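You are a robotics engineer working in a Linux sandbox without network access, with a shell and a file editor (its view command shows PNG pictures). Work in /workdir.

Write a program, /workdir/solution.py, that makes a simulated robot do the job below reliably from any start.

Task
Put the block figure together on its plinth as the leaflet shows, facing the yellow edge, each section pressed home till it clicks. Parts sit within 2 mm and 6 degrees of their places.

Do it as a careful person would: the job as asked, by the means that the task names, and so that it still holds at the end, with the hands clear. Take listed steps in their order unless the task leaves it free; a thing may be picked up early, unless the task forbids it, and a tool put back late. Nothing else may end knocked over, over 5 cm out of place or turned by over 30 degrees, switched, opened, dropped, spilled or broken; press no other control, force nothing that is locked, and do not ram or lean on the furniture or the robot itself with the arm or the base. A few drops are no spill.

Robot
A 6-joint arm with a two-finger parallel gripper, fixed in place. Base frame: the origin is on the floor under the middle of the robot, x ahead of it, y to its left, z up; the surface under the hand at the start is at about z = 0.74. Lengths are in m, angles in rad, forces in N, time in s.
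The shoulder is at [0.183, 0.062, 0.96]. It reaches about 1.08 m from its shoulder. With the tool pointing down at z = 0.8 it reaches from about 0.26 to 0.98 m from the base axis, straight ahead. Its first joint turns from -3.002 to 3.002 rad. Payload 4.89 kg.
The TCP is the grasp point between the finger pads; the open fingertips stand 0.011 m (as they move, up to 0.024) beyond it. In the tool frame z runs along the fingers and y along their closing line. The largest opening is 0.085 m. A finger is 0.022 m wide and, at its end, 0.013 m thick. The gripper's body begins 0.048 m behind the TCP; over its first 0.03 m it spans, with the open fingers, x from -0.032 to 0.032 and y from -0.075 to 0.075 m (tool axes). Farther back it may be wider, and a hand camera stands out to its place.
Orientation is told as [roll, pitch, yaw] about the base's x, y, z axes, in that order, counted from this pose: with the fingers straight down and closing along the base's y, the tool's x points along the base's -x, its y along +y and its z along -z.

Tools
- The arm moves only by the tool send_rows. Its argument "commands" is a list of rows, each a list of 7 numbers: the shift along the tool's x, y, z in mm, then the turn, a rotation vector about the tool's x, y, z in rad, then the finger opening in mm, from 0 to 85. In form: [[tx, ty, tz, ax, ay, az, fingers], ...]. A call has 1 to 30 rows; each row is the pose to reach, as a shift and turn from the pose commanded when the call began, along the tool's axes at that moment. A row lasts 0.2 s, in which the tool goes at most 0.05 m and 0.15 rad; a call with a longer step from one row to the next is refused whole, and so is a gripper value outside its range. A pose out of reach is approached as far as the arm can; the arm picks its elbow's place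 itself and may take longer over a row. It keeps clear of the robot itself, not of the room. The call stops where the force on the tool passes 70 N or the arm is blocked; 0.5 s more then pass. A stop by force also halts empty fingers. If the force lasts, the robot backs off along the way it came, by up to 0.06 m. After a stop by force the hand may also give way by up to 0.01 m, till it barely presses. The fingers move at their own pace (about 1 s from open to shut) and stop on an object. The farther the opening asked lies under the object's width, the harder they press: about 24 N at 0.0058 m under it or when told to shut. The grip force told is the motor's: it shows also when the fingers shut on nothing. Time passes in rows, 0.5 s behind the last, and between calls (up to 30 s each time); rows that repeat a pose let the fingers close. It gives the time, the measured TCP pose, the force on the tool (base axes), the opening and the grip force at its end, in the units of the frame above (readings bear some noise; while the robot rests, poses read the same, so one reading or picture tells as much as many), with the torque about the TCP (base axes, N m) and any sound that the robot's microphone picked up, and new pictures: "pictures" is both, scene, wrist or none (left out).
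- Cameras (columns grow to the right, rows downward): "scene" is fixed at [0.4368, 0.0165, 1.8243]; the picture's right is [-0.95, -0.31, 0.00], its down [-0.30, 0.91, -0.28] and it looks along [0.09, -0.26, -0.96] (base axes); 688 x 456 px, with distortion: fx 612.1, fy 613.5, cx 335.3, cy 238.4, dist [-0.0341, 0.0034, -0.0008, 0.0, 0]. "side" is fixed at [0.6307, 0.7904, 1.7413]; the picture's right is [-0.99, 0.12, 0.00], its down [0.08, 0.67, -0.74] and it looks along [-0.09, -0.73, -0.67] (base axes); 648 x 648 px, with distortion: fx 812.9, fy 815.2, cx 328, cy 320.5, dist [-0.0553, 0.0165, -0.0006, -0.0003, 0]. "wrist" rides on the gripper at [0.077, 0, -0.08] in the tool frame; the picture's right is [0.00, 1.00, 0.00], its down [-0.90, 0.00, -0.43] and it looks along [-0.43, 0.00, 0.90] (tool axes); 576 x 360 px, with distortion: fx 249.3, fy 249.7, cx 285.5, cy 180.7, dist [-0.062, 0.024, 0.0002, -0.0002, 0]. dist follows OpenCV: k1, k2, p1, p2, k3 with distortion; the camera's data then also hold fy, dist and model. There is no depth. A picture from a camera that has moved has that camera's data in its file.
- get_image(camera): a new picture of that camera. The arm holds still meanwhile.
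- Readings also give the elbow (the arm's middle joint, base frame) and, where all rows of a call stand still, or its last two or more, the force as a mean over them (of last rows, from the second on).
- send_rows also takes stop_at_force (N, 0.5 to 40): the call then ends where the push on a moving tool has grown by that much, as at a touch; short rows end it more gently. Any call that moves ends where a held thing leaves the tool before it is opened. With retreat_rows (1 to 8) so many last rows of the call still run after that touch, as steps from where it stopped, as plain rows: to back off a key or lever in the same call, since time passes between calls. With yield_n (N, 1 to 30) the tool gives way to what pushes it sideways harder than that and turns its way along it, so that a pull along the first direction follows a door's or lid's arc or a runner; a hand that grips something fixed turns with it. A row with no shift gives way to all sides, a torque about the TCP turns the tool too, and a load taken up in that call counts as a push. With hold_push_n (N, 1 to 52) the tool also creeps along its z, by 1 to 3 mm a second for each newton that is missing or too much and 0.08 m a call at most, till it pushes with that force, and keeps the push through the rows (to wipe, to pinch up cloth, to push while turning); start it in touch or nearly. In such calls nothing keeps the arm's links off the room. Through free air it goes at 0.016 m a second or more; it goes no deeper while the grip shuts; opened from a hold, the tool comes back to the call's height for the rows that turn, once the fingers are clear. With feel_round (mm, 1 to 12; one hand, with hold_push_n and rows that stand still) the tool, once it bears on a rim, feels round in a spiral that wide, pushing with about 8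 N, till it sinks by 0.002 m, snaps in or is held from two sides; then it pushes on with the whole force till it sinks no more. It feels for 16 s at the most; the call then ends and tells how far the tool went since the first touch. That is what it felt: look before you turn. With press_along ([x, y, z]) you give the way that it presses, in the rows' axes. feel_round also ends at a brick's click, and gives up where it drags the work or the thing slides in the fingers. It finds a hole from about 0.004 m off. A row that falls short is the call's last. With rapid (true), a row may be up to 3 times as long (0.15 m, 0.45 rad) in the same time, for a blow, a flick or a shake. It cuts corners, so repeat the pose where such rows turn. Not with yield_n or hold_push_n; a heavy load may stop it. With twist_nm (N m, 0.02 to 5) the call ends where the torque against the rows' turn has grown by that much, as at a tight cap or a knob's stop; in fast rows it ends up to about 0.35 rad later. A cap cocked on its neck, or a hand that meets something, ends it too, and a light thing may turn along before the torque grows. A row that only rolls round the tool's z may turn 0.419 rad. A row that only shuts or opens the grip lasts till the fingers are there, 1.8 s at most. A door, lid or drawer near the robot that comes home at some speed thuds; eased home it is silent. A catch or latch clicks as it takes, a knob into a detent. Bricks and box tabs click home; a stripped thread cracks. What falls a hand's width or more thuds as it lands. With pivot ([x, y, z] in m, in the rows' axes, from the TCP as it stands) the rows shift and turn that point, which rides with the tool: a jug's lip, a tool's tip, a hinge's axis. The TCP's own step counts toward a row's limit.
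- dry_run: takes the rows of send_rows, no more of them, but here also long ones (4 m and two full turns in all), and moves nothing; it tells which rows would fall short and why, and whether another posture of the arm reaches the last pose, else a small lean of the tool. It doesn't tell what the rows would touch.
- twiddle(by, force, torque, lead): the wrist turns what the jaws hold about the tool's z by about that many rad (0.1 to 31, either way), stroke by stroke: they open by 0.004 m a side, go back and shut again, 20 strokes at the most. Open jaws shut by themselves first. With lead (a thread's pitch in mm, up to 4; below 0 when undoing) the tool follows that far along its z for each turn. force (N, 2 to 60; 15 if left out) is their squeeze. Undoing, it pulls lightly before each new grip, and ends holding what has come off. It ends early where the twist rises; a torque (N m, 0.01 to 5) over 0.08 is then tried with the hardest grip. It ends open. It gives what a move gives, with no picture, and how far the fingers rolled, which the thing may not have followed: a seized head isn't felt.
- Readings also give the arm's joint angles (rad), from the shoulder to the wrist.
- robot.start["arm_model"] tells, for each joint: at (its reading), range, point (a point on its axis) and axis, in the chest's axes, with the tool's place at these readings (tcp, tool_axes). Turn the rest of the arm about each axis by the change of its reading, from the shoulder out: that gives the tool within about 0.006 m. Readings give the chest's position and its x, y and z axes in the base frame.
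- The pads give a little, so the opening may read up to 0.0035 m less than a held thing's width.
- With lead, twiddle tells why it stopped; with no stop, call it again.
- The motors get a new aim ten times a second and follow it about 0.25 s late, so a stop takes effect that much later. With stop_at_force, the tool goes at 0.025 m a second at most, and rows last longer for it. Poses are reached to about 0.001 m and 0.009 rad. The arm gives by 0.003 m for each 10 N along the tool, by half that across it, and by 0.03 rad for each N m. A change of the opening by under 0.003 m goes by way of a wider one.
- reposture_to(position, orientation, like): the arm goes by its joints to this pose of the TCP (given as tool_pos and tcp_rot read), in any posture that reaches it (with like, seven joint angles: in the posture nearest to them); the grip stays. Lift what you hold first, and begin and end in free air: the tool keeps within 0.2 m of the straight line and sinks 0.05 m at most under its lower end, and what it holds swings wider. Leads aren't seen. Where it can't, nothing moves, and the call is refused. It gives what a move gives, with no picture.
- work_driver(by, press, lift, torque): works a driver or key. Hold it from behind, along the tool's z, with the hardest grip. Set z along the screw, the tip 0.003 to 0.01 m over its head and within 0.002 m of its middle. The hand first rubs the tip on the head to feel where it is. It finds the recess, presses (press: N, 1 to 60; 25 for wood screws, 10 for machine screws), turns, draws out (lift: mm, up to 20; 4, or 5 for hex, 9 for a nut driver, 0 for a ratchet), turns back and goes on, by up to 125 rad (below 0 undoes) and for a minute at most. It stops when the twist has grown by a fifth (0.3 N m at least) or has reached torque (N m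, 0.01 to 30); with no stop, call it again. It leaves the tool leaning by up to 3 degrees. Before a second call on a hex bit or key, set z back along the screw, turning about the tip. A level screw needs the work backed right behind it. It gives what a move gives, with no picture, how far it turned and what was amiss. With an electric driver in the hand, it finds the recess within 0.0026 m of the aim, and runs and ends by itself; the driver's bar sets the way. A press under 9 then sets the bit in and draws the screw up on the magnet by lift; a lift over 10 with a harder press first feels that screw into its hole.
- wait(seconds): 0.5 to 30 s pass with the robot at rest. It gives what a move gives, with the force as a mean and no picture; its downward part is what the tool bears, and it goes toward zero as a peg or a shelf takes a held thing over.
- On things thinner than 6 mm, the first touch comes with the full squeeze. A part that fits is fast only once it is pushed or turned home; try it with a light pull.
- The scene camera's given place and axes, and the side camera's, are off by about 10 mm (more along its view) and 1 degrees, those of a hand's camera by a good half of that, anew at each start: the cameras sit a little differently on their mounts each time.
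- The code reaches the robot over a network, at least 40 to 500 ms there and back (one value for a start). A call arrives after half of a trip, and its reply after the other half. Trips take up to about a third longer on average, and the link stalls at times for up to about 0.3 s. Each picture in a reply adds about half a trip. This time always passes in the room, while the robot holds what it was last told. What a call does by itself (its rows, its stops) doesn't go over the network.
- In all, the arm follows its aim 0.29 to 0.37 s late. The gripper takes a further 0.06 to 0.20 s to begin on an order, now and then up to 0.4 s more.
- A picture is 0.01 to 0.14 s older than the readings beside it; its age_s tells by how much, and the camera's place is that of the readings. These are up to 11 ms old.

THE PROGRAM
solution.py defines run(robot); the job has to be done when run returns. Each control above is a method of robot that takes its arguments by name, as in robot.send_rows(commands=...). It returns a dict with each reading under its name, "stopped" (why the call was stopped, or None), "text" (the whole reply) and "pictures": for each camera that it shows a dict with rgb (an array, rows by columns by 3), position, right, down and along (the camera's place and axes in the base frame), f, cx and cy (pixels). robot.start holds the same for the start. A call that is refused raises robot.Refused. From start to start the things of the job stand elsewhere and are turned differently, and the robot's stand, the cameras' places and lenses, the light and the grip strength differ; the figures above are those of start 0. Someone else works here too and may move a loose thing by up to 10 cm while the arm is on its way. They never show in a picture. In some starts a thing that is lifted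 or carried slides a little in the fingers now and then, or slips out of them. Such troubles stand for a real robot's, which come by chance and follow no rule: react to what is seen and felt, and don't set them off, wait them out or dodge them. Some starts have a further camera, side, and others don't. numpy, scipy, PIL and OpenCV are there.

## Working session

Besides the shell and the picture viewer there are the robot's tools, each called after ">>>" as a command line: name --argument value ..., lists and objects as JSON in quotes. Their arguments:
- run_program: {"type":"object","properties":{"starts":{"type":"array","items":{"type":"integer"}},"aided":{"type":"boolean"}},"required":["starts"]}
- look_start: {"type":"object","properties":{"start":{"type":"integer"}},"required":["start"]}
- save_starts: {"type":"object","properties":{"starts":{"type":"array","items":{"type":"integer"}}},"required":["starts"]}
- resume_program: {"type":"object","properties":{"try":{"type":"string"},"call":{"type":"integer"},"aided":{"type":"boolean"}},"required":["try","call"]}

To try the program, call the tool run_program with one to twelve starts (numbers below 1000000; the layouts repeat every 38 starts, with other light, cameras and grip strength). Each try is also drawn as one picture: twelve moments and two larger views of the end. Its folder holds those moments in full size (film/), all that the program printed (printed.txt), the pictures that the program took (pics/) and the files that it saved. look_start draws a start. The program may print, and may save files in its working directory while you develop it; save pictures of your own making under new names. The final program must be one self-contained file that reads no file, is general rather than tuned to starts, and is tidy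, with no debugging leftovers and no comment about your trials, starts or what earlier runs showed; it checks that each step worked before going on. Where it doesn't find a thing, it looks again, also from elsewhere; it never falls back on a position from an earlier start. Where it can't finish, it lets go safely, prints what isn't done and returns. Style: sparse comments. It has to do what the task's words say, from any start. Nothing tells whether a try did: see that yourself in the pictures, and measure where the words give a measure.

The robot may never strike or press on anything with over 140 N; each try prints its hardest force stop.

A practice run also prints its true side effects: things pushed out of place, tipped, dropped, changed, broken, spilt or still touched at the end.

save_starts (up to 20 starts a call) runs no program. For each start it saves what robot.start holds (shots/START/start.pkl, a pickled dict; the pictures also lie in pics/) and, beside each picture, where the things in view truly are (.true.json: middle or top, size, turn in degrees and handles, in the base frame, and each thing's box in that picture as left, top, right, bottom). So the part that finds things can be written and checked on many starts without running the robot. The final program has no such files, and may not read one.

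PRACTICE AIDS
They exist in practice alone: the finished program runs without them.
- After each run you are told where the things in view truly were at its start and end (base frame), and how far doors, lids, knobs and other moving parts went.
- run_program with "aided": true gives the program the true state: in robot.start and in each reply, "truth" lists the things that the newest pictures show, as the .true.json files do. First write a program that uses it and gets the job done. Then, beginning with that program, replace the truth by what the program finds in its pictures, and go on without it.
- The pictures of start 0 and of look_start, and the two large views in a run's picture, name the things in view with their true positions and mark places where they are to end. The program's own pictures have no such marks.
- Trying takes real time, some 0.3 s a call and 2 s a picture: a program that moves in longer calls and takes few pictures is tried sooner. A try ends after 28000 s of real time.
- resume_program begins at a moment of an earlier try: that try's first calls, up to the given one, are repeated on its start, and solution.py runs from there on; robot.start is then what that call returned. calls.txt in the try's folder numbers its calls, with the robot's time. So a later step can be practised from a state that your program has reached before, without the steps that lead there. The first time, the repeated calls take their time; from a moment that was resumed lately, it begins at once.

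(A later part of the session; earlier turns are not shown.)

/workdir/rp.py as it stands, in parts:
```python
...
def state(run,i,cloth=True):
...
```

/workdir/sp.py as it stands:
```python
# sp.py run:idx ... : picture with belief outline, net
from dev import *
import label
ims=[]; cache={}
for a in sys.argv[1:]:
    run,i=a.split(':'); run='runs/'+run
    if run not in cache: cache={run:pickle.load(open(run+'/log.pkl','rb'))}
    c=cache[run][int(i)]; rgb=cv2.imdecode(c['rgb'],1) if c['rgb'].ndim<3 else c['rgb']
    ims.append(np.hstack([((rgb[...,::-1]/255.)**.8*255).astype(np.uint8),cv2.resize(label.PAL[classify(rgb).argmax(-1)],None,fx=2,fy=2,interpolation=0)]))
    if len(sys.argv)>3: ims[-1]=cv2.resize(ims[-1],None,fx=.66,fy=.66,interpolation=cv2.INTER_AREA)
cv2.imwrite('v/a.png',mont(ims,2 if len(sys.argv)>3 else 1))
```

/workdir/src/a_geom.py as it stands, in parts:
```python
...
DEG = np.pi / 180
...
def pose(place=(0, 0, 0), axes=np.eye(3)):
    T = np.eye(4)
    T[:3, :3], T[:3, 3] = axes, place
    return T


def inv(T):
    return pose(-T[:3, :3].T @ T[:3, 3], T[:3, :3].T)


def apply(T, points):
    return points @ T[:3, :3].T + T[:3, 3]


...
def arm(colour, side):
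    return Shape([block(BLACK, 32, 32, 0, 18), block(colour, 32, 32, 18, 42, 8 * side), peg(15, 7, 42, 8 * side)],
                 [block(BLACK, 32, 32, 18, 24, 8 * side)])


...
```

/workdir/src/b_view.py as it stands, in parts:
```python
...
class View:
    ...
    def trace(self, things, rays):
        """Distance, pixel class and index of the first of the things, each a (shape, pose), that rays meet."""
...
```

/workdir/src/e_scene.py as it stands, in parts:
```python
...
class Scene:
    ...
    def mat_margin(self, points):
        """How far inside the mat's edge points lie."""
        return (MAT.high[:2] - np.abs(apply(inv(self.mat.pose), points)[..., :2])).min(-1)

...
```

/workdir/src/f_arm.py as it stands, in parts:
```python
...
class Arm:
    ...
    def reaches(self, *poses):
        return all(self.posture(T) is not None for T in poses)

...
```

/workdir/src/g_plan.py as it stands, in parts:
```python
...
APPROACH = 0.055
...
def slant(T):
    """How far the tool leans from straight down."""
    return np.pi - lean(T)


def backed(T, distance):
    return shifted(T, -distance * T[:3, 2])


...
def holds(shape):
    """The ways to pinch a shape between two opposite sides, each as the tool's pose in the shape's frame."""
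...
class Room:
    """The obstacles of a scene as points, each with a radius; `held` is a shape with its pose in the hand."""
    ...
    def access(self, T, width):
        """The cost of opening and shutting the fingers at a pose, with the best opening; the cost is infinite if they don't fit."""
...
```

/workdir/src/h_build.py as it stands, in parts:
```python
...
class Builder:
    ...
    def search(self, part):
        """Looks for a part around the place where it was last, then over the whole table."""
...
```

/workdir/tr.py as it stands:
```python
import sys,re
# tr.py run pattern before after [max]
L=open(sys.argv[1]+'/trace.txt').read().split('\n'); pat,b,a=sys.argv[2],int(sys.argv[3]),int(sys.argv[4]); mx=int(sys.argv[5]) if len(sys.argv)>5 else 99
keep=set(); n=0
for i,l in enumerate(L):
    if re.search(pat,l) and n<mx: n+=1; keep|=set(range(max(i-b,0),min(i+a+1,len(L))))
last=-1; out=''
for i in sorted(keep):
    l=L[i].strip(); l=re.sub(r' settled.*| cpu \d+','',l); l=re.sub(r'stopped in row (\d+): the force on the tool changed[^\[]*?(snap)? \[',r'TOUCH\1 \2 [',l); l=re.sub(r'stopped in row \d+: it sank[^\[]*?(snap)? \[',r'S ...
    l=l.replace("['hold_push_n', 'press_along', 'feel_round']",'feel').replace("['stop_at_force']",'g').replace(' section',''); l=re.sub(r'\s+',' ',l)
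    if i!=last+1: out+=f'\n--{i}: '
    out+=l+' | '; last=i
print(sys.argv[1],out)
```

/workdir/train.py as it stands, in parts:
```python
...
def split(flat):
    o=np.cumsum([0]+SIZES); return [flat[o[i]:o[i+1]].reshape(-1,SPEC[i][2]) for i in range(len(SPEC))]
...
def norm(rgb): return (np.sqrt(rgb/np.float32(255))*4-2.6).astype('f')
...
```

```bash
cd /workdir; export OPENBLAS_NUM_THREADS=1; python3 tr.py runs/015_start86 'NO HOLD|did not get' 14 10 2; echo; python3 tr.py runs/015_start93 'did not get' 14 10 1; cat shim.py | head -120
```

```text
runs/015_start86 
--57: > inspect white-booted leg t 43.6 | pic 11 | seek white-booted leg [0.66 0.15] flat err [-0.3 -0.7 -0.2] yaw -0.3 tilt 0.0/0 | > choose_hold white-booted leg t 77.4 | hold [ 0. -0. 37.] [ 0. -0.5 -0.87] cam [ 0. 0.9 -0.5] w 32 open 46 slant 30 cost 0.59 | pic 12 | judge [0.81 0.66] | judge [0.81 0.66] | rows 1 g t 84.3 None [0.0, -0.7, 0.4] w 0.0466 | rows 1 g t 85.3 None [0.1, 0.1, 0.7] w 0.0466 | rows 1 g t 86.2 None [0.2, 0.4, -0.4] w 0.0466 | align [0.2 0.6 0.4] 0.004 t 86.2 | rows 13 g t 89.7 None [-0.4, -0.1, 0.2] w 0.0466 | > let_go t 91.4 | TROUBLE the fingers did not get the white-booted leg | > recover t 94.9 | > pick white-booted leg t 94.9 | > inspect white-booted leg t 94.9 | pic 13 | agreement -1.0 ['white-booted leg'] | seek white-booted leg [-0.52 -0.52] flat !!err [-72.3 -4.8 -0.2] yaw -1.7 tilt 0.0/0 | TROUBLE the white-booted leg is not where it was | TROUBLE the white-booted leg is not where it was | > recover t 97.7 | > search white-booted leg t 97.7 | pic 14 | pic 15 | > find_in white-booted leg t 105.0 | seek white-booted leg [0.53 0.05] flat | pic 16 | pic 17 | seek white-booted leg [0.61 0.14] flat err [-0.3 0.5 -0.2] yaw 0.4 tilt 0.0/0 | > pick white-booted leg t 113.3 |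 > inspect white-booted leg t 113.3 | pic 18 | seek white-booted leg [0.64 0.11] flat err [-0. -0.4 -0.2] yaw -2.7 tilt 0.0/0 | > choose_hold white-booted leg t 117.7 | NO HOLD | > make_room white-booted leg t 117.7 | TROUBLE the fingers cannot get at the white-booted leg | > recover t 117.7 | > pick white-booted leg t 117.7 | > inspect white-booted leg t 117.7 | pic 19 | seek white-booted leg [0.63 0.15] flat err [-0.3 -0.2 -0.2] yaw -3.0 tilt 0.0/0 | > choose_hold white-booted leg t 123.5 | NO HOLD | > make_room white-booted leg t 123.5 | 

runs/015_start93 
--169: > inspect belly t 200.6 | pic 28 | seek belly [0.7 0.7] flat err [ 0.7 -0.2 -0.2] yaw 0.3 tilt 0.0/0 | > choose_hold belly t 205.8 | hold [ 0. 0. 25.] [ 0. 0. -1.] cam [1. 0. 0.] w 48 open 54 slant 0 cost 0.77 | pic 29 | judge [0.81 0.98] | judge [0.81 0.98] | rows 1 g t 213.7 None [0.2, 0.5, 0.1] w 0.0545 | rows 1 g t 214.7 None [-0.3, 0.4, -0.3] w 0.0545 | rows 1 g t 215.7 None [0.1, -0.2, 0.5] w 0.0545 | align [-0.1 0.1 0.1] 0.007 t 215.7 | rows 13 g t 219.1 TOUCH13 [0.2, 0.9, -1.8] w 0.0545 | > let_go t 219.1 | TROUBLE the fingers did not get the belly | > recover t 221.8 | > pick belly t 221.8 | > inspect belly t 221.8 | pic 30 | agreement -1.0 ['belly'] | seek belly [-0.51 -0.51] flat !!err [-51.5 -38.4 -0.2] yaw -0.6 tilt 0.0/0 | TROUBLE the belly is not where it was | TROUBLE the belly is not where it was | > recover t 226.0 | > search belly t 226.0 | 


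# ---- development only
import pickle, time, traceback
_LOG=[]; _F=open('trace.txt','w'); _T0=time.process_time(); _depth=[0]; _truth=[None]
_NAMES={'left ear':'figure ear','right ear':'figure ear','white hand':'white figure hand','red hand':'red figure hand'}
def _p(*a): print('  '*_depth[0]+' '.join(str(x) for x in a),file=_F,flush=True)
def _err(name,shape,T):
    if _truth[0] is None or T is None: return ''
    c=[x for x in _truth[0] if x['name']==_NAMES.get(name,name)]
    if not c: return 'no truth'
    m=shape.middle(T)
    if shape is PLINTH: m=m-T[:3,1]*.0005
    x=min(c,key=lambda x:np.linalg.norm(x['centre']-m))
    yaw=min((wrap(np.arctan2((T@S)[1,0],(T@S)[0,0])-x['yaw']*DEG)/DEG for S in shape.twins),key=abs)
    d=(m-x['centre'])/MM
    return f"{'!!' if np.linalg.norm(d)>3 or (abs(yaw)>5 and x['tilt']<45) or abs(lean(T)/DEG-x['tilt'])>5 else ''}err {d.round(1)} yaw {yaw:.1f} tilt {lean(T)/DEG:.1f}/{x['tilt']}"
class _Proxy:
    def __init__(s,r): s._r=r; s.start=r.start; s.Refused=r.Refused; s.b=None; _truth[0]=r.start.get('truth')
    def __getattr__(s,n): return getattr(s._r,n)
    def send_rows(s,**k):
        r=s._r.send_rows(**k); o={a:b for a,b in k.items() if a!='commands' and b}
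        if 'stop_at_force' in o or 'hold_push_n' in o or r['stopped'] or r.get('heard'):
            _p('rows',len(k['commands']),list(o),'t',r['t'],str(r['stopped'])[:70],r.get('heard',''),r['ft_force'],'w',r['gripper_width'],r.get('the tool went since the first touch',''))
        if r['t']>_CAP: raise KeyboardInterrupt('cap')
        b=s.b
        if k.get('pictures'): _truth[0]=r.get('truth')
        if k.get('pictures')=='wrist':
            c=dict(r['pictures']['wrist']); st=r; tool=pose(r['tool_pos'],Rotation.from_euler('xyz',r['tcp_rot']).as_matrix()@TOOL_DOWN)
            c['rgb']=cv2.imencode('.png',c['rgb'])[1]
            c.update(tag=sys._getframe(5).f_code.co_name,tool_pos=st['tool_pos'],tcp_rot=st['tcp_rot'],gw=st['gripper_width'],truth=r.get('truth'),mount=b.mount.copy(),lens=b.lens,held=b.held and b.held.name,grasp=b.grasp,
                     belief=[(p.name,tool@b.grasp if p is b.held else p.pose) for p in b.scene.loose]+[('figure plinth',b.scene.figure.pose)],done=len(b.scene.figure.riders),mat=b.scene.mat.pose,leaflet=b.scene.leaflet.pose)
            _LOG.append(c); _p('pic',len(_LOG)-1,'settled',((np.array(r['tool_pos'])-b.arm.state['tool_pos'])/MM).round(1))
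        return r
_CAP=2200
def _wrap(cls,name,after=None):
    f=getattr(cls,name)
    def g(self,*a,**k):
        head=[getattr(x,'name','') for x in a[:1]]
        if cls is Builder: _p('>',name,*head,'t',self.arm.state['t'],'cpu',round(time.process_time()-_T0))
        _depth[0]+=1
        try:
            r=f(self,*a,**k)
            if after: after(self,r,*a,**k)
            return r
        except Trouble as e: _p('TROUBLE',e); raise
        finally: _depth[0]-=1
    setattr(cls,name,g)
def _explored(b,r):
    _p('mount',(b.mount[:3,3]/MM).round(1),(rotvec(b.mount)/DEG).round(2),'cloth',len(b.scene.cloth))
    for p in b.scene.loose: _p(p.name,p.pose is not None,_err(p.name,p.shape,p.pose))
def _hold(b,r,part,install,*ig):
    if r[0] is None: return _p('NO HOLD')
    T=part.pose@r[0].pose; _p('hold',(r[0].pose[:3,3]/MM).round(0),r[0].pose[:3,2].round(2),'cam',r[0].pose[:3,0].round(1),'w',round(r[0].width/MM),'open',round(r[1]/MM),'slant',round(slant(T)/DEG),'cost',round(r[0].cost,2))
_wrap(Builder,'explore',_explored); _wrap(Builder,'choose_hold',_hold)
_wrap(Builder,'gauge',lambda b,r:_p('grasp',(b.grasp[:3,3]/MM).round(1),_err(b.held.name,b.held.shape,b.arm.tool@b.grasp)))
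_wrap(Builder,'track_figure',lambda b,r,v,*a:_p(r,_err('figure plinth',PLINTH,b.scene.figure.pose)))
_travel=Builder.travel
def _tr(b,goal,*a):
    r=_travel(b,goal,*a)
    if not r: _p('NO WAY',goal[:3,3].round(3))
    return r
Builder.travel=_tr
for _n in 'add find_figure sight_figure pick install confirm set_down recover make_room search find_in inspect survey withdraw let_go'.split(): _wrap(Builder,_n)
_wrap(Scene,'seek',lambda s,r,body,*a,**k:_p('seek',getattr(body,'name','figure'),np.round(r,2),'flat' if body.slack is FLAT else 'free',_err(getattr(body,'name','figure plinth'),body.shape,body.pose)))
_wrap(Arm,'align',lambda a,r,goal:_p('align',((a.tool[:3,3]-goal[:3,3])/MM).round(1),round(angle_between(goal,a.tool),3),'t',a.state['t']))
_judge=judge
def judge(views,body,others=()):
    r=_judge(views,body,others)
    if sys._getframe(1).f_code.co_name!='seek': _p('judge',np.round(r,2))
    return r
_agree=Scene.agreement
def _ag(s,view,shape,T,others):
    r=_agree(s,view,shape,T,others)
    if r<-.1 or sys._getframe(2).f_code.co_name=='agreement': _p('agreement',round(r,2),[p.name for p in s.loose if p.pose is T])
    return r
Scene.agreement=_ag
_fo=Imprint.follow
def _follow(s,view,grasp):
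    g=_fo(s,view,grasp); _p('imprint',len(s.points),'moved',((g[:3,3]-grasp[:3,3])/MM).round(1),round(angle_between(g,grasp)/DEG,1),'like',None if s.pattern is None else round(float(s.sample(view,g[None])[0]@s.pattern),2),'KEPT' if g is grasp else ''); return g
Imprint.follow=_follow
import sys
_run=run; _init=Builder.__init__
def _i(s,robot): _init(s,robot); robot.b=s
Builder.__init__=_i
def run(robot):
    px=_Proxy(robot); t=time.time()
    try: _run(px)
    except KeyboardInterrupt: print('CAP')
    except Exception: traceback.print_exc(); _p(traceback.format_exc())
    pickle.dump(_LOG,open('log.pkl','wb')); print('t',px.b.arm.state['t'],'cpu',round(time.process_time()-_T0),'pics',len(_LOG))
```

```bash
cd /workdir; export OPENBLAS_NUM_THREADS=1; python3 sp.py 015_start86:12 015_start86:14 015_start86:16 015_start86:18; cat > t1.py <<'E'
from rp import *
b,V,P=state('runs/015_start86',19)
p=P['white-booted leg']; sc=b.scene
print(p.pose.round(3), b.arm.base, np.linalg.norm((p.middle-b.arm.base)[:2]), sc.mat_margin(p.middle), apply(inv(sc.mat.pose),p.middle))
print(b.arm.upper,b.arm.fore,b.arm.wrist,b.arm.hand,b.arm.offset)
room=Room(sc,b.arm,p)
import collections
C=collections.Counter()
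for h in holds(p.shape):
    T=p.pose@h.pose
    s=round(slant(T)/DEG)
    if s>92: continue
    r=b.arm.reaches(T),b.arm.reaches(backed(T,APPROACH))
    c=room.access(T,h.width)[0]
    C[(s,tuple(T[:3,2].round(1)),tuple(T[:3,0].round(1)),r,c<9)]+=1
for k in sorted(C): print(k[0],np.array(k[1]),np.array(k[2]),k[3:],C[k])
E
python3 t1.py
```

```text
[[ 0.836 -0.549  0.     1.051]
 [ 0.549  0.836 -0.    -0.342]
 [-0.     0.     1.     0.74 ]
 [ 0.     0.     0.     1.   ]] [5.99e-02 1.00e-04 9.60e-01] 1.054344639201567 -0.08254165692566831 [-0.31914317  0.23754166  0.02302499]
0.4249557881921215 0.3919789764477551 0.10005404000000001 0.24209636 0.13401151
0 [-0.  0. -1.] [-0.8 -0.5  0. ] ((False, False), False) 59
0 [-0.  0. -1.] [-0.5  0.8  0. ] ((False, False), False) 70
0 [-0.  0. -1.] [ 0.5 -0.8 -0. ] ((False, False), False) 70
0 [-0.  0. -1.] [ 0.8  0.5 -0. ] ((False, False), False) 59
15 [-0.2 -0.1 -1. ] [-0.8 -0.5  0.3] ((False, False), False) 57
15 [-0.2 -0.1 -1. ] [ 0.8  0.5 -0.3] ((False, False), False) 57
15 [-0.1  0.2 -1. ] [-0.5  0.8  0.3] ((False, False), False) 85
15 [-0.1  0.2 -1. ] [ 0.5 -0.8 -0.3] ((False, False), False) 85
15 [ 0.1 -0.2 -1. ] [-0.5  0.8 -0.3] ((False, False), False) 90
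15 [ 0.1 -0.2 -1. ] [ 0.5 -0.8  0.3] ((False, False), False) 90
15 [ 0.2  0.1 -1. ] [-0.8 -0.5 -0.3] ((False, False), False) 57
15 [ 0.2  0.1 -1. ] [0.8 0.5 0.3] ((False, False), False) 57
30 [-0.4 -0.3 -0.9] [-0.7 -0.5  0.5] ((False, False), False) 58
30 [-0.4 -0.3 -0.9] [ 0.7  0.5 -0.5] ((False, False), False) 58
30 [-0.3  0.4 -0.9] [-0.5  0.7  0.5] ((False, False), False) 95
30 [-0.3  0.4 -0.9] [ 0.5 -0.7 -0.5] ((False, False), False) 95
30 [ 0.3 -0.4 -0.9] [-0.5  0.7 -0.5] ((False, False), False) 90
30 [ 0.3 -0.4 -0.9] [ 0.5 -0.7  0.5] ((False, False), False) 90
30 [ 0.4  0.3 -0.9] [-0.7 -0.5 -0.5] ((False, False), False) 58
30 [ 0.4  0.3 -0.9] [0.7 0.5 0.5] ((False, False), False) 58
45 [-0.6 -0.4 -0.7] [-0.6 -0.4  0.7] ((False, False), False) 62
45 [-0.6 -0.4 -0.7] [ 0.6  0.4 -0.7] ((False, False), False) 62
45 [-0.4  0.6 -0.7] [-0.4  0.6  0.7] ((False, False), False) 96
45 [-0.4  0.6 -0.7] [ 0.4 -0.6 -0.7] ((False, False), False) 96
45 [ 0.4 -0.6 -0.7] [-0.4  0.6 -0.7] ((False, False), False) 18
45 [ 0.4 -0.6 -0.7] [-0.4  0.6 -0.7] ((False, True), False) 81
45 [ 0.4 -0.6 -0.7] [ 0.4 -0.6  0.7] ((False, False), False) 18
45 [ 0.4 -0.6 -0.7] [ 0.4 -0.6  0.7] ((False, True), False) 81
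45 [ 0.6  0.4 -0.7] [-0.6 -0.4 -0.7] ((False, False), False) 62
45 [ 0.6  0.4 -0.7] [0.6 0.4 0.7] ((False, False), False) 62
60 [-0.7 -0.5 -0.5] [-0.4 -0.3  0.9] ((False, False), False) 59
60 [-0.7 -0.5 -0.5] [ 0.4  0.3 -0.9] ((False, False), False) 59
60 [-0.5  0.7 -0.5] [-0.3  0.4  0.9] ((False, False), False) 97
60 [-0.5  0.7 -0.5] [ 0.3 -0.4 -0.9] ((False, False), False) 97
60 [ 0.5 -0.7 -0.5] [-0.3  0.4 -0.9] ((False, False), False) 1
60 [ 0.5 -0.7 -0.5] [-0.3  0.4 -0.9] ((False, True), False) 105
60 [ 0.5 -0.7 -0.5] [ 0.3 -0.4  0.9] ((False, False), False) 1
60 [ 0.5 -0.7 -0.5] [ 0.3 -0.4  0.9] ((False, True), False) 105
60 [ 0.7  0.5 -0.5] [-0.4 -0.3 -0.9] ((False, False), False) 46
60 [ 0.7  0.5 -0.5] [-0.4 -0.3 -0.9] ((False, True), False) 13
60 [ 0.7  0.5 -0.5] [0.4 0.3 0.9] ((False, False), False) 46
60 [ 0.7  0.5 -0.5] [0.4 0.3 0.9] ((False, True), False) 13
75 [-0.8 -0.5 -0.3] [-0.2 -0.1  1. ] ((False, False), False) 55
75 [-0.8 -0.5 -0.3] [ 0.2  0.1 -1. ] ((False, False), False) 55
75 [-0.5  0.8 -0.3] [-0.1  0.2  1. ] ((False, False), False) 86
75 [-0.5  0.8 -0.3] [ 0.1 -0.2 -1. ] ((False, False), False) 86
75 [ 0.5 -0.8 -0.3] [-0.1  0.2 -1. ] ((False, False), False) 91
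75 [ 0.5 -0.8 -0.3] [-0.1  0.2 -1. ] ((False, True), False) 22
75 [ 0.5 -0.8 -0.3] [ 0.1 -0.2  1. ] ((False, False), False) 91
75 [ 0.5 -0.8 -0.3] [ 0.1 -0.2  1. ] ((False, True), False) 22
75 [ 0.8  0.5 -0.3] [-0.2 -0.1 -1. ] ((False, False), False) 55
75 [ 0.8  0.5 -0.3] [0.2 0.1 1. ] ((False, False), False) 55
90 [-1.  -0.1  0. ] [-0.1  1.   0. ] ((False, False), False) 9
90 [-1.  -0.1  0. ] [ 0.1 -1.  -0. ] ((False, False), False) 9
90 [-1.   0.2  0. ] [-0.2 -1.  -0. ] ((False, False), False) 3
90 [-1.   0.2  0. ] [0.2 1.  0. ] ((False, False), False) 3
90 [-0.9 -0.3  0. ] [-0.3  0.9  0. ] ((False, False), False) 7
90 [-0.9 -0.3  0. ] [ 0.3 -0.9 -0. ] ((False, False), False) 7
90 [-0.9  0.4  0. ] [-0.4 -0.9 -0. ] ((False, False), False) 3
90 [-0.9  0.4  0. ] [0.4 0.9 0. ] ((False, False), False) 3
90 [-0.8 -0.5  0. ] [-0.5  0.8  0. ] ((False, False), False) 7
90 [-0.8 -0.5  0. ] [-0.  0. -1.] ((False, False), False) 50
90 [-0.8 -0.5  0. ] [ 0. -0.  1.] ((False, False), False) 50
90 [-0.8 -0.5  0. ] [ 0.5 -0.8 -0. ] ((False, False), False) 7
90 [-0.7 -0.7  0. ] [-0.7  0.7  0. ] ((False, False), False) 12
90 [-0.7 -0.7  0. ] [ 0.7 -0.7 -0. ] ((False, False), False) 12
90 [-0.7  0.7  0. ] [-0.7 -0.7  0. ] ((False, False), False) 5
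90 [-0.7  0.7  0. ] [ 0.7  0.7 -0. ] ((False, False), False) 5
90 [-0.5  0.8  0. ] [-0.8 -0.5  0. ] ((False, False), False) 12
90 [-0.5  0.8  0. ] [-0.  0. -1.] ((False, False), False) 81
90 [-0.5  0.8  0. ] [ 0. -0.  1.] ((False, False), False) 81
90 [-0.5  0.8  0. ] [ 0.8  0.5 -0. ] ((False, False), False) 12
90 [-0.4 -0.9 -0. ] [-0.9  0.4  0. ] ((False, False), False) 11
90 [-0.4 -0.9 -0. ] [ 0.9 -0.4 -0. ] ((False, False), False) 11
90 [-0.3  0.9  0. ] [-0.9 -0.3  0. ] ((False, False), False) 5
90 [-0.3  0.9  0. ] [ 0.9  0.3 -0. ] ((False, False), False) 5
90 [-0.1  1.   0. ] [-1.  -0.1  0. ] ((False, False), False) 3
90 [-0.1  1.   0. ] [ 1.   0.1 -0. ] ((False, False), False) 3
90 [ 0.1 -1.  -0. ] [-1.  -0.1  0. ] ((False, False), False) 3
90 [ 0.1 -1.  -0. ] [ 1.   0.1 -0. ] ((False, False), False) 3
90 [0.2 1.  0. ] [-1.   0.2  0. ] ((False, False), False) 3
90 [0.2 1.  0. ] [ 1.  -0.2 -0. ] ((False, False), False) 3
90 [ 0.3 -0.9 -0. ] [-0.9 -0.3  0. ] ((False, False), False) 14
90 [ 0.3 -0.9 -0. ] [ 0.9  0.3 -0. ] ((False, False), False) 14
90 [0.4 0.9 0. ] [-0.9  0.4  0. ] ((False, False), False) 9
90 [0.4 0.9 0. ] [ 0.9 -0.4 -0. ] ((False, False), False) 9
90 [ 0.5 -0.8 -0. ] [-0.  0. -1.] ((False, False), False) 102
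90 [ 0.5 -0.8 -0. ] [ 0. -0.  1.] ((False, False), False) 102
90 [ 0.7 -0.7 -0. ] [-0.7 -0.7  0. ] ((False, False), False) 9
90 [ 0.7 -0.7 -0. ] [-0.7 -0.7  0. ] ((False, True), False) 5
90 [ 0.7 -0.7 -0. ] [ 0.7  0.7 -0. ] ((False, False), False) 9
90 [ 0.7 -0.7 -0. ] [ 0.7  0.7 -0. ] ((False, True), False) 5
90 [ 0.7  0.7 -0. ] [-0.7  0.7  0. ] ((False, False), False) 7
90 [ 0.7  0.7 -0. ] [ 0.7 -0.7 -0. ] ((False, False), False) 7
90 [ 0.8  0.5 -0. ] [-0.5  0.8  0. ] ((False, False), False) 7
90 [ 0.8  0.5 -0. ] [-0.  0. -1.] ((False, False), False) 50
90 [ 0.8  0.5 -0. ] [ 0. -0.  1.] ((False, False), False) 50
90 [ 0.8  0.5 -0. ] [ 0.5 -0.8 -0. ] ((False, False), False) 7
90 [ 0.9 -0.4 -0. ] [-0.4 -0.9 -0. ] ((False, True), False) 3
90 [ 0.9 -0.4 -0. ] [0.4 0.9 0. ] ((False, True), False) 3
90 [ 0.9  0.3 -0. ] [-0.3  0.9  0. ] ((False, False), False) 12
90 [ 0.9  0.3 -0. ] [ 0.3 -0.9 -0. ] ((False, False), False) 12
90 [ 1.   0.1 -0. ] [-0.1  1.   0. ] ((False, False), False) 9
90 [ 1.   0.1 -0. ] [-0.1  1.   0. ] ((False, True), False) 2
90 [ 1.   0.1 -0. ] [ 0.1 -1.  -0. ] ((False, False), False) 9
90 [ 1.   0.1 -0. ] [ 0.1 -1.  -0. ] ((False, True), False) 2
```

View /workdir/v/a.png

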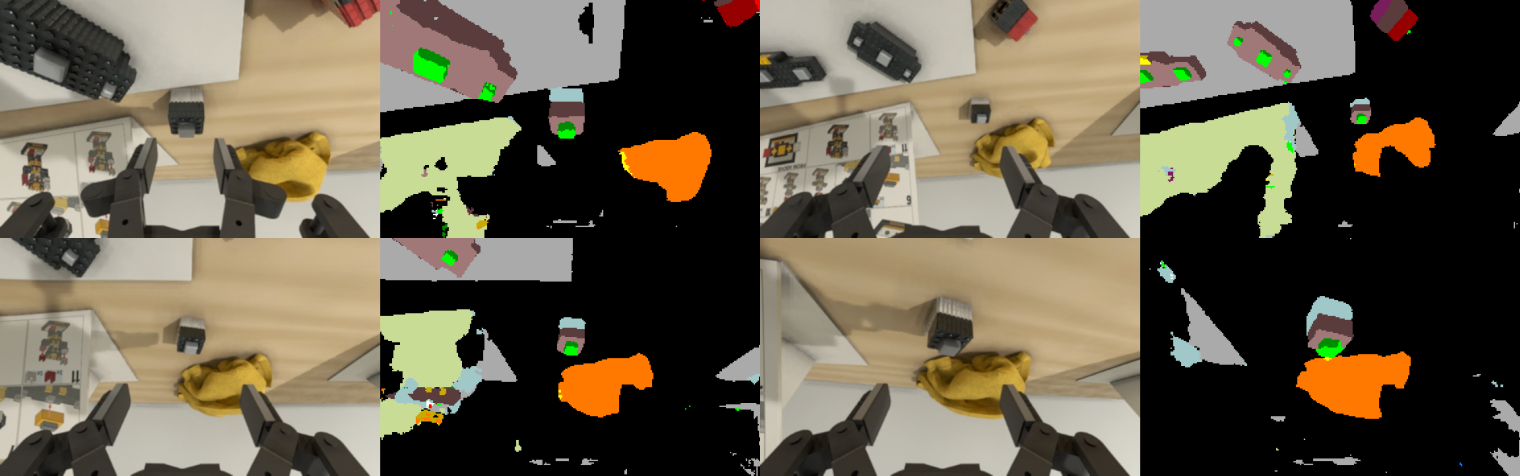

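```bash
cd /workdir; cat src/a_geom.py
```

```text
"""Builds the block figure on its plinth, section by section, guided by the wrist camera."""
import base64
import collections
import contextlib
import functools
import itertools
import zlib

import cv2
import numpy as np
from scipy import ndimage
from scipy.spatial import ConvexHull, cKDTree
from scipy.spatial.transform import Rotation

MM = 0.001
DEG = np.pi / 180
TABLE = 0.74
EX, EY, EZ = np.eye(3)
TOOL_DOWN = np.diag([-1.0, 1.0, -1.0])


# ---------------------------------------------------------------- poses

def rot(vector):
    return Rotation.from_rotvec(vector).as_matrix()


def rotvec(matrix):
    return Rotation.from_matrix(matrix[:3, :3]).as_rotvec()


def pose(place=(0, 0, 0), axes=np.eye(3)):
    T = np.eye(4)
    T[:3, :3], T[:3, 3] = axes, place
    return T


def inv(T):
    return pose(-T[:3, :3].T @ T[:3, 3], T[:3, :3].T)


def apply(T, points):
    return points @ T[:3, :3].T + T[:3, 3]


def shifted(T, by):
    return pose(T[:3, 3] + by, T[:3, :3])


def unit(v):
    return v / np.maximum(np.linalg.norm(v, axis=-1, keepdims=True), 1e-12)


def cross(a, b):
    return np.array([a[1] * b[2] - a[2] * b[1], a[2] * b[0] - a[0] * b[2], a[0] * b[1] - a[1] * b[0]])


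def wrap(angle):
    return (angle + np.pi) % (2 * np.pi) - np.pi


def heading_of(way):
    return np.arctan2(way[1], way[0])


def angle_between(A, B):
    return np.arccos(np.clip((np.trace(A[:3, :3].T @ B[:3, :3]) - 1) / 2, -1, 1))


def lean(T):
    return np.arccos(np.clip(T[2, 2], -1, 1))


def blend(A, B, s):
    turn = rot(rotvec(inv(A) @ B) * s)
    return pose(A[:3, 3] + s * (B[:3, 3] - A[:3, 3]), A[:3, :3] @ turn)


def grid(*axes):
    return np.stack(np.meshgrid(*axes, indexing='ij'), -1).reshape(-1, len(axes))


def turn_onto(a, b):
    """The least rotation that takes one unit vector to another."""
    axis = cross(a, b)
    return rot((unit(axis) if axis @ axis > 1e-12 else EX) * np.arccos(np.clip(a @ b, -1, 1)))


def entry(boxes, origin, rays):
    """Distance along each ray to the first of the boxes (inf if none), and the axis of the face it meets."""
    step = np.moveaxis(1 / np.where(np.abs(rays) < 1e-9, 1e-9, rays), -1, 0).copy()
    best, axis = np.full(rays.shape[:-1], np.inf), np.zeros(rays.shape[:-1], int)
    for box in boxes:
        ends = [[(side[k] - origin[..., k]) * step[k] for side in box] for k in range(3)]
        near, far = [np.minimum(*e) for e in ends], [np.maximum(*e) for e in ends]
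        t = np.maximum(np.maximum(near[0], near[1]), near[2])
        hit = (t < np.minimum(np.minimum(far[0], far[1]), np.minimum(far[2], best))) & (t > 0)
        best, axis = np.where(hit, t, best), np.where(hit, np.where(t == near[0], 0, 1 + (t != near[1])), axis)
    return best, axis


def box_distance(boxes, points):
    """Distance from each point to the nearest of the boxes, below 0 inside."""
    out = np.abs(points[:, None] - boxes.mean(1)) - (boxes[:, 1] - boxes[:, 0]) / 2
    return (np.sqrt(np.sum(np.maximum(out, 0) ** 2, -1)) + np.minimum(out.max(-1), 0)).min(1)


# ---------------------------------------------------------------- the kit

OTHER, BLACK, YELLOW, RED, WHITE, PEG, BASE, FELT, PAPER, CLOTH = range(10)
FACES = np.array([1, 3, 3, 3, 3, 2, 2, 1, 1, 1])
FIRST = np.cumsum(FACES) - FACES
COLOUR = np.repeat(np.arange(len(FACES)), FACES)
PEG_HEIGHT = 9.6


def face_class(colour, axis, sign):
    """Pixel class of a face: its colour and, for the bricks, whether it is a top, a side or an underside."""
    return FIRST[colour] + np.minimum(np.where(axis == 2, 1 - sign, 1).astype(int), FACES[colour] - 1)


def block(colour, width, depth, z0, z1, x=0, y=0):
    return colour, np.array([[x - width / 2, y - depth / 2, z0], [x + width / 2, y + depth / 2, z1]]) * MM


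def pair(colour, width, depth, z0, z1, x, y=0):
    return [block(colour, width, depth, z0, z1, s * x, y) for s in (-1, 1)]


def peg(width, depth, z, x=0):
    return block(PEG, width, depth, z, z + PEG_HEIGHT, x)


class Shape:
    """A section made of blocks: x to the right, y to its back, z up from the middle of its socket."""

    def __init__(self, solids, paint=(), turns=1):
        self.boxes = np.array([box for _, box in solids])
        self.low, self.high = self.boxes[:, 0].min(0), self.boxes[:, 1].max(0)
        self.centre = (self.low + self.high) / 2
        self.radius = np.linalg.norm(self.high - self.low) / 2
        self.corners = np.concatenate([grid(*box.T) for box in self.boxes])
        self.twins = [pose(axes=rot(EZ * 2 * np.pi * k / turns)) for k in range(turns)]
        blocks = [*solids, *paint]
        self.cuts = [np.unique(np.round([box[:, k] for _, box in blocks], 6)) for k in range(3)]
        self.cells = np.full([len(c) + 1 for c in self.cuts], -1)
        for colour, box in blocks:
            self.cells[tuple(slice(*np.searchsorted(c, box[:, k] + 1e-5)) for k, c in enumerate(self.cuts))] = colour
        self._sample()

    def colour_at(self, points):
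        return self.cells[tuple(np.searchsorted(c, points[..., k]) for k, c in enumerate(self.cuts))]

    def _sample(self):
        """Spreads points over the faces, and along the lines where a face or its colour ends."""
        faces, edges = [], []
        spacing = np.clip(self.radius / 6, 4 * MM, 8 * MM) if self.radius < 0.1 else 0.025
        for cell in np.argwhere(self.cells >= 0):
            colour = self.cells[tuple(cell)]
            low, high = np.array([c[i - 1:i + 1] for c, i in zip(self.cuts, cell)]).T

            def spread(fixed, pitch):
                counts = [1 if k in fixed else max(1, round((high[k] - low[k]) / pitch)) for k in range(3)]
                return grid(*[[(high if fixed[k] > 0 else low)[k]] if k in fixed
                              else low[k] + (high[k] - low[k]) * (np.arange(n) + 0.5) / n for k, n in enumerate(counts)])

            for axis, sign in itertools.product(range(3), (-1, 1)):
                normal = sign * np.eye(3, dtype=int)[axis]
                if self.cells[tuple(cell + normal)] >= 0:
                    continue
                kind = face_class(colour, axis, sign)
                points = spread({axis: sign}, spacing)
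                area = np.prod(np.delete(high - low, axis)) / len(points)
                faces += [[*p, *normal, area, kind] for p in points]
                for across, side in itertools.product(set(range(3)) - {axis}, (-1, 1)):
                    out = side * np.eye(3, dtype=int)[across]
                    if self.cells[tuple(cell + out)] != colour or self.cells[tuple(cell + out + normal)] >= 0:
                        if high[3 - axis - across] - low[3 - axis - across] > 1.5 * MM:
                            edges += [[*p, *normal, *out, kind] for p in spread({axis: sign, across: side}, spacing / 1.6)]
        faces, edges = np.array(faces), np.array(edges)
        self.points, self.normals, self.areas, self.kinds = faces[:, :3], faces[:, 3:6], faces[:, 6], faces[:, 7].astype(int)
        self.edge_points, self.edge_normals, self.edge_outward = edges[:, :3], edges[:, 3:6], edges[:, 6:9]
        self.edge_kinds = edges[:, 9].astype(int)

    def cast(self, origin, rays):
        """Distance and pixel class where rays, in the shape's frame, meet it."""
        distance, axis = entry(self.boxes, origin, rays)
        hit = np.isfinite(distance)
        kinds = np.zeros(distance.shape, int)
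        d, axis = rays[hit], axis[hit]
        sign = -np.sign(d[np.arange(len(d)), axis])
        colour = self.colour_at(origin + d * distance[hit, None] - np.eye(3)[axis] * sign[:, None] * 2e-5)
        kinds[hit] = np.where(colour >= 0, face_class(colour, axis, sign), 0)
        return np.where(kinds > 0, distance, np.inf), kinds

    def skin(self):
        return np.unique(np.round(np.concatenate([self.points, self.edge_points, self.corners]), 5), axis=0)

    def mass(self):
        inside = grid(*[np.arange(a + MM, b, 2 * MM) for a, b in zip(self.low, self.high)])
        return inside[self.colour_at(inside) >= 0].mean(0)

    def rests(self):
        """The turns in which the shape can lie on a table, the upright one first."""
        planes = ConvexHull(self.corners).equations
        found = [-EZ]
        for *down, offset in planes:
            down = np.array(down)
            foot = self.mass - down * (self.mass @ down + offset)
            known = any((S[:3, :3] @ down) @ other > 0.99 for other in found for S in self.twins)
            if not known and (planes[:, :3] @ foot + planes[:, 3]).max() < 1e-5:
                found.append(down)
        return sorted((turn_onto(down, -EZ) for down in found), key=lambda R: -R[2, 2])

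    def releases(self):
        """The turns in which the shape can be let go, the best first, each with the lean that it then comes to rest in."""
        def rights_itself(axis, angle):
            heights = [((self.mass - self.corners) @ rot(axis * a * DEG)[2]).max() for a in range(0, angle + 15, 2)]
            return np.all(np.diff(heights) > 0)

        tipped = [rot(axis * angle * DEG) for angle in (18, 32, 45) for axis in (EX, -EX, EY, -EY) if rights_itself(axis, angle)]
        lying = {tuple((R @ S[:3, :3])[2].round(2)): R @ S[:3, :3] for R in self.rests[1:] for S in self.twins}
        return [(R, 0.0) for R in [np.eye(3), *tipped]] + [(R, lean(R)) for R in lying.values()]

    def standing(self, turn, place, level):
        """The pose with this turn that has the shape's middle over a place and its lowest point at a level."""
        origin = -turn @ self.centre + [*place[:2], 0]
        return pose([*origin[:2], level - (self.corners @ turn[2]).min()], turn)

    def middle(self, T):
        return apply(T, self.centre)

    def gap(self, A, B):
        """How far apart two poses are, as distance and angle, the shape's symmetry allowed for."""
        return np.linalg.norm(self.middle(A) - self.middle(B)), min(angle_between(A @ S, B) for S in self.twins)


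def leg(colour):
    return Shape([block(colour, 32, 48, 0, 12, y=-8), block(BLACK, 32, 32, 12, 36), peg(15, 15, 36)],
                 [block(colour, 32, 32, 12, 18)])


def arm(colour, side):
    return Shape([block(BLACK, 32, 32, 0, 18), block(colour, 32, 32, 18, 42, 8 * side), peg(15, 7, 42, 8 * side)],
                 [block(BLACK, 32, 32, 18, 24, 8 * side)])


def hand(colour):
    return Shape([block(colour, 32, 24, 0, 18), *pair(colour, 8, 24, 18, 30, 12)], turns=2)


MAT = Shape([block(FELT, 640, 310, 7, 8)], turns=2)
LEAFLET = Shape([block(PAPER, 420, 1, 0, 302)])
PLINTH = Shape([block(BASE, 128, 92, 0, 2.5), block(BASE, 139.4, 104.2, 2.5, 17.5), block(WHITE, 112, 80, 17.5, 24),
                peg(15, 15, 24, -24), peg(15, 15, 24, 24)], [block(YELLOW, 112, 8, 17.5, 24, y=-36)])
HIP = Shape([block(BLACK, 80, 32, 0, 18), block(BLACK, 64, 48, 0, 18), peg(31, 15, 18)],
            [block(YELLOW, 16, 8, 6, 18, y=-20)])
BELLY = Shape([block(YELLOW, 80, 32, 0, 18), block(YELLOW, 64, 48, 0, 18), peg(47, 15, 18)],
              [*pair(BLACK, 16, 8, 6, 12, 16, -20), *pair(BLACK, 16, 8, 6, 12, 16, 20)], turns=2)
CHEST = Shape([block(BLACK, 160, 32, 0, 24), block(BLACK, 64, 48, 0, 24), *(peg(15, 15, 24, x) for x in (-64, 0, 64))],
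              pair(YELLOW, 16, 8, 12, 24, 16, -20))
NECK = Shape([block(YELLOW, 48, 32, 0, 18), peg(31, 15, 18)], turns=2)
SNOUT = Shape([block(BLACK, 64, 32, 0, 18), block(BLACK, 48, 48, 0, 18), block(WHITE, 32, 16, 0, 18, y=-24), peg(47, 15, 18)],
              [block(BLACK, 16, 8, 12, 18, y=-28)])
BROW = Shape([block(BLACK, 80, 32, 0, 24), block(BLACK, 96, 32, 12, 24), block(BLACK, 64, 48, 0, 24),
              peg(15, 15, 24), peg(7, 7, 24, -36), peg(7, 7, 24, 36)],
             pair(YELLOW, 16, 8, 6, 18, 16, -20))
CROWN = Shape([block(YELLOW, 32, 32, 0, 18), *pair(YELLOW, 8, 8, 18, 24, 12, -12), *pair(YELLOW, 8, 8, 18, 24, 12, 12)], turns=4)
EAR = Shape([block(BLACK, 24, 24, 0, 24)], [block(YELLOW, 24, 8, 12, 24), block(YELLOW, 8, 24, 12, 24)], turns=4)
```

```bash
cd /workdir; for r in runs/015*; do echo $r; grep -A1 imprint $r/trace.txt | grep -v '^--' | paste - - | sed 's/  */ /g' | awk '/KEPT|!!/' | head -20; grep -c imprint $r/trace.txt; done; python3 - <<'E'
import re,glob,numpy as np
E=[]
for r in glob.glob('runs/015*'):
    for l in open(r+'/trace.txt'):
        m=re.search(r'grasp .*err \[(.*?)\] yaw (\S+)',l)
        if m: E.append([float(x) for x in m.group(1).split()]+[float(m.group(2))])
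E=np.array(E); print(len(E),np.percentile(np.linalg.norm(E[:,:2],axis=1),[50,90,100]),np.percentile(np.abs(E[:,2]),[50,90,100]))
E
```

```text
runs/015_start86
0
runs/015_start87
19
runs/015_start93
24
43 [0.5        0.84476545 1.        ] [0.3  0.88 1.6 ]
```

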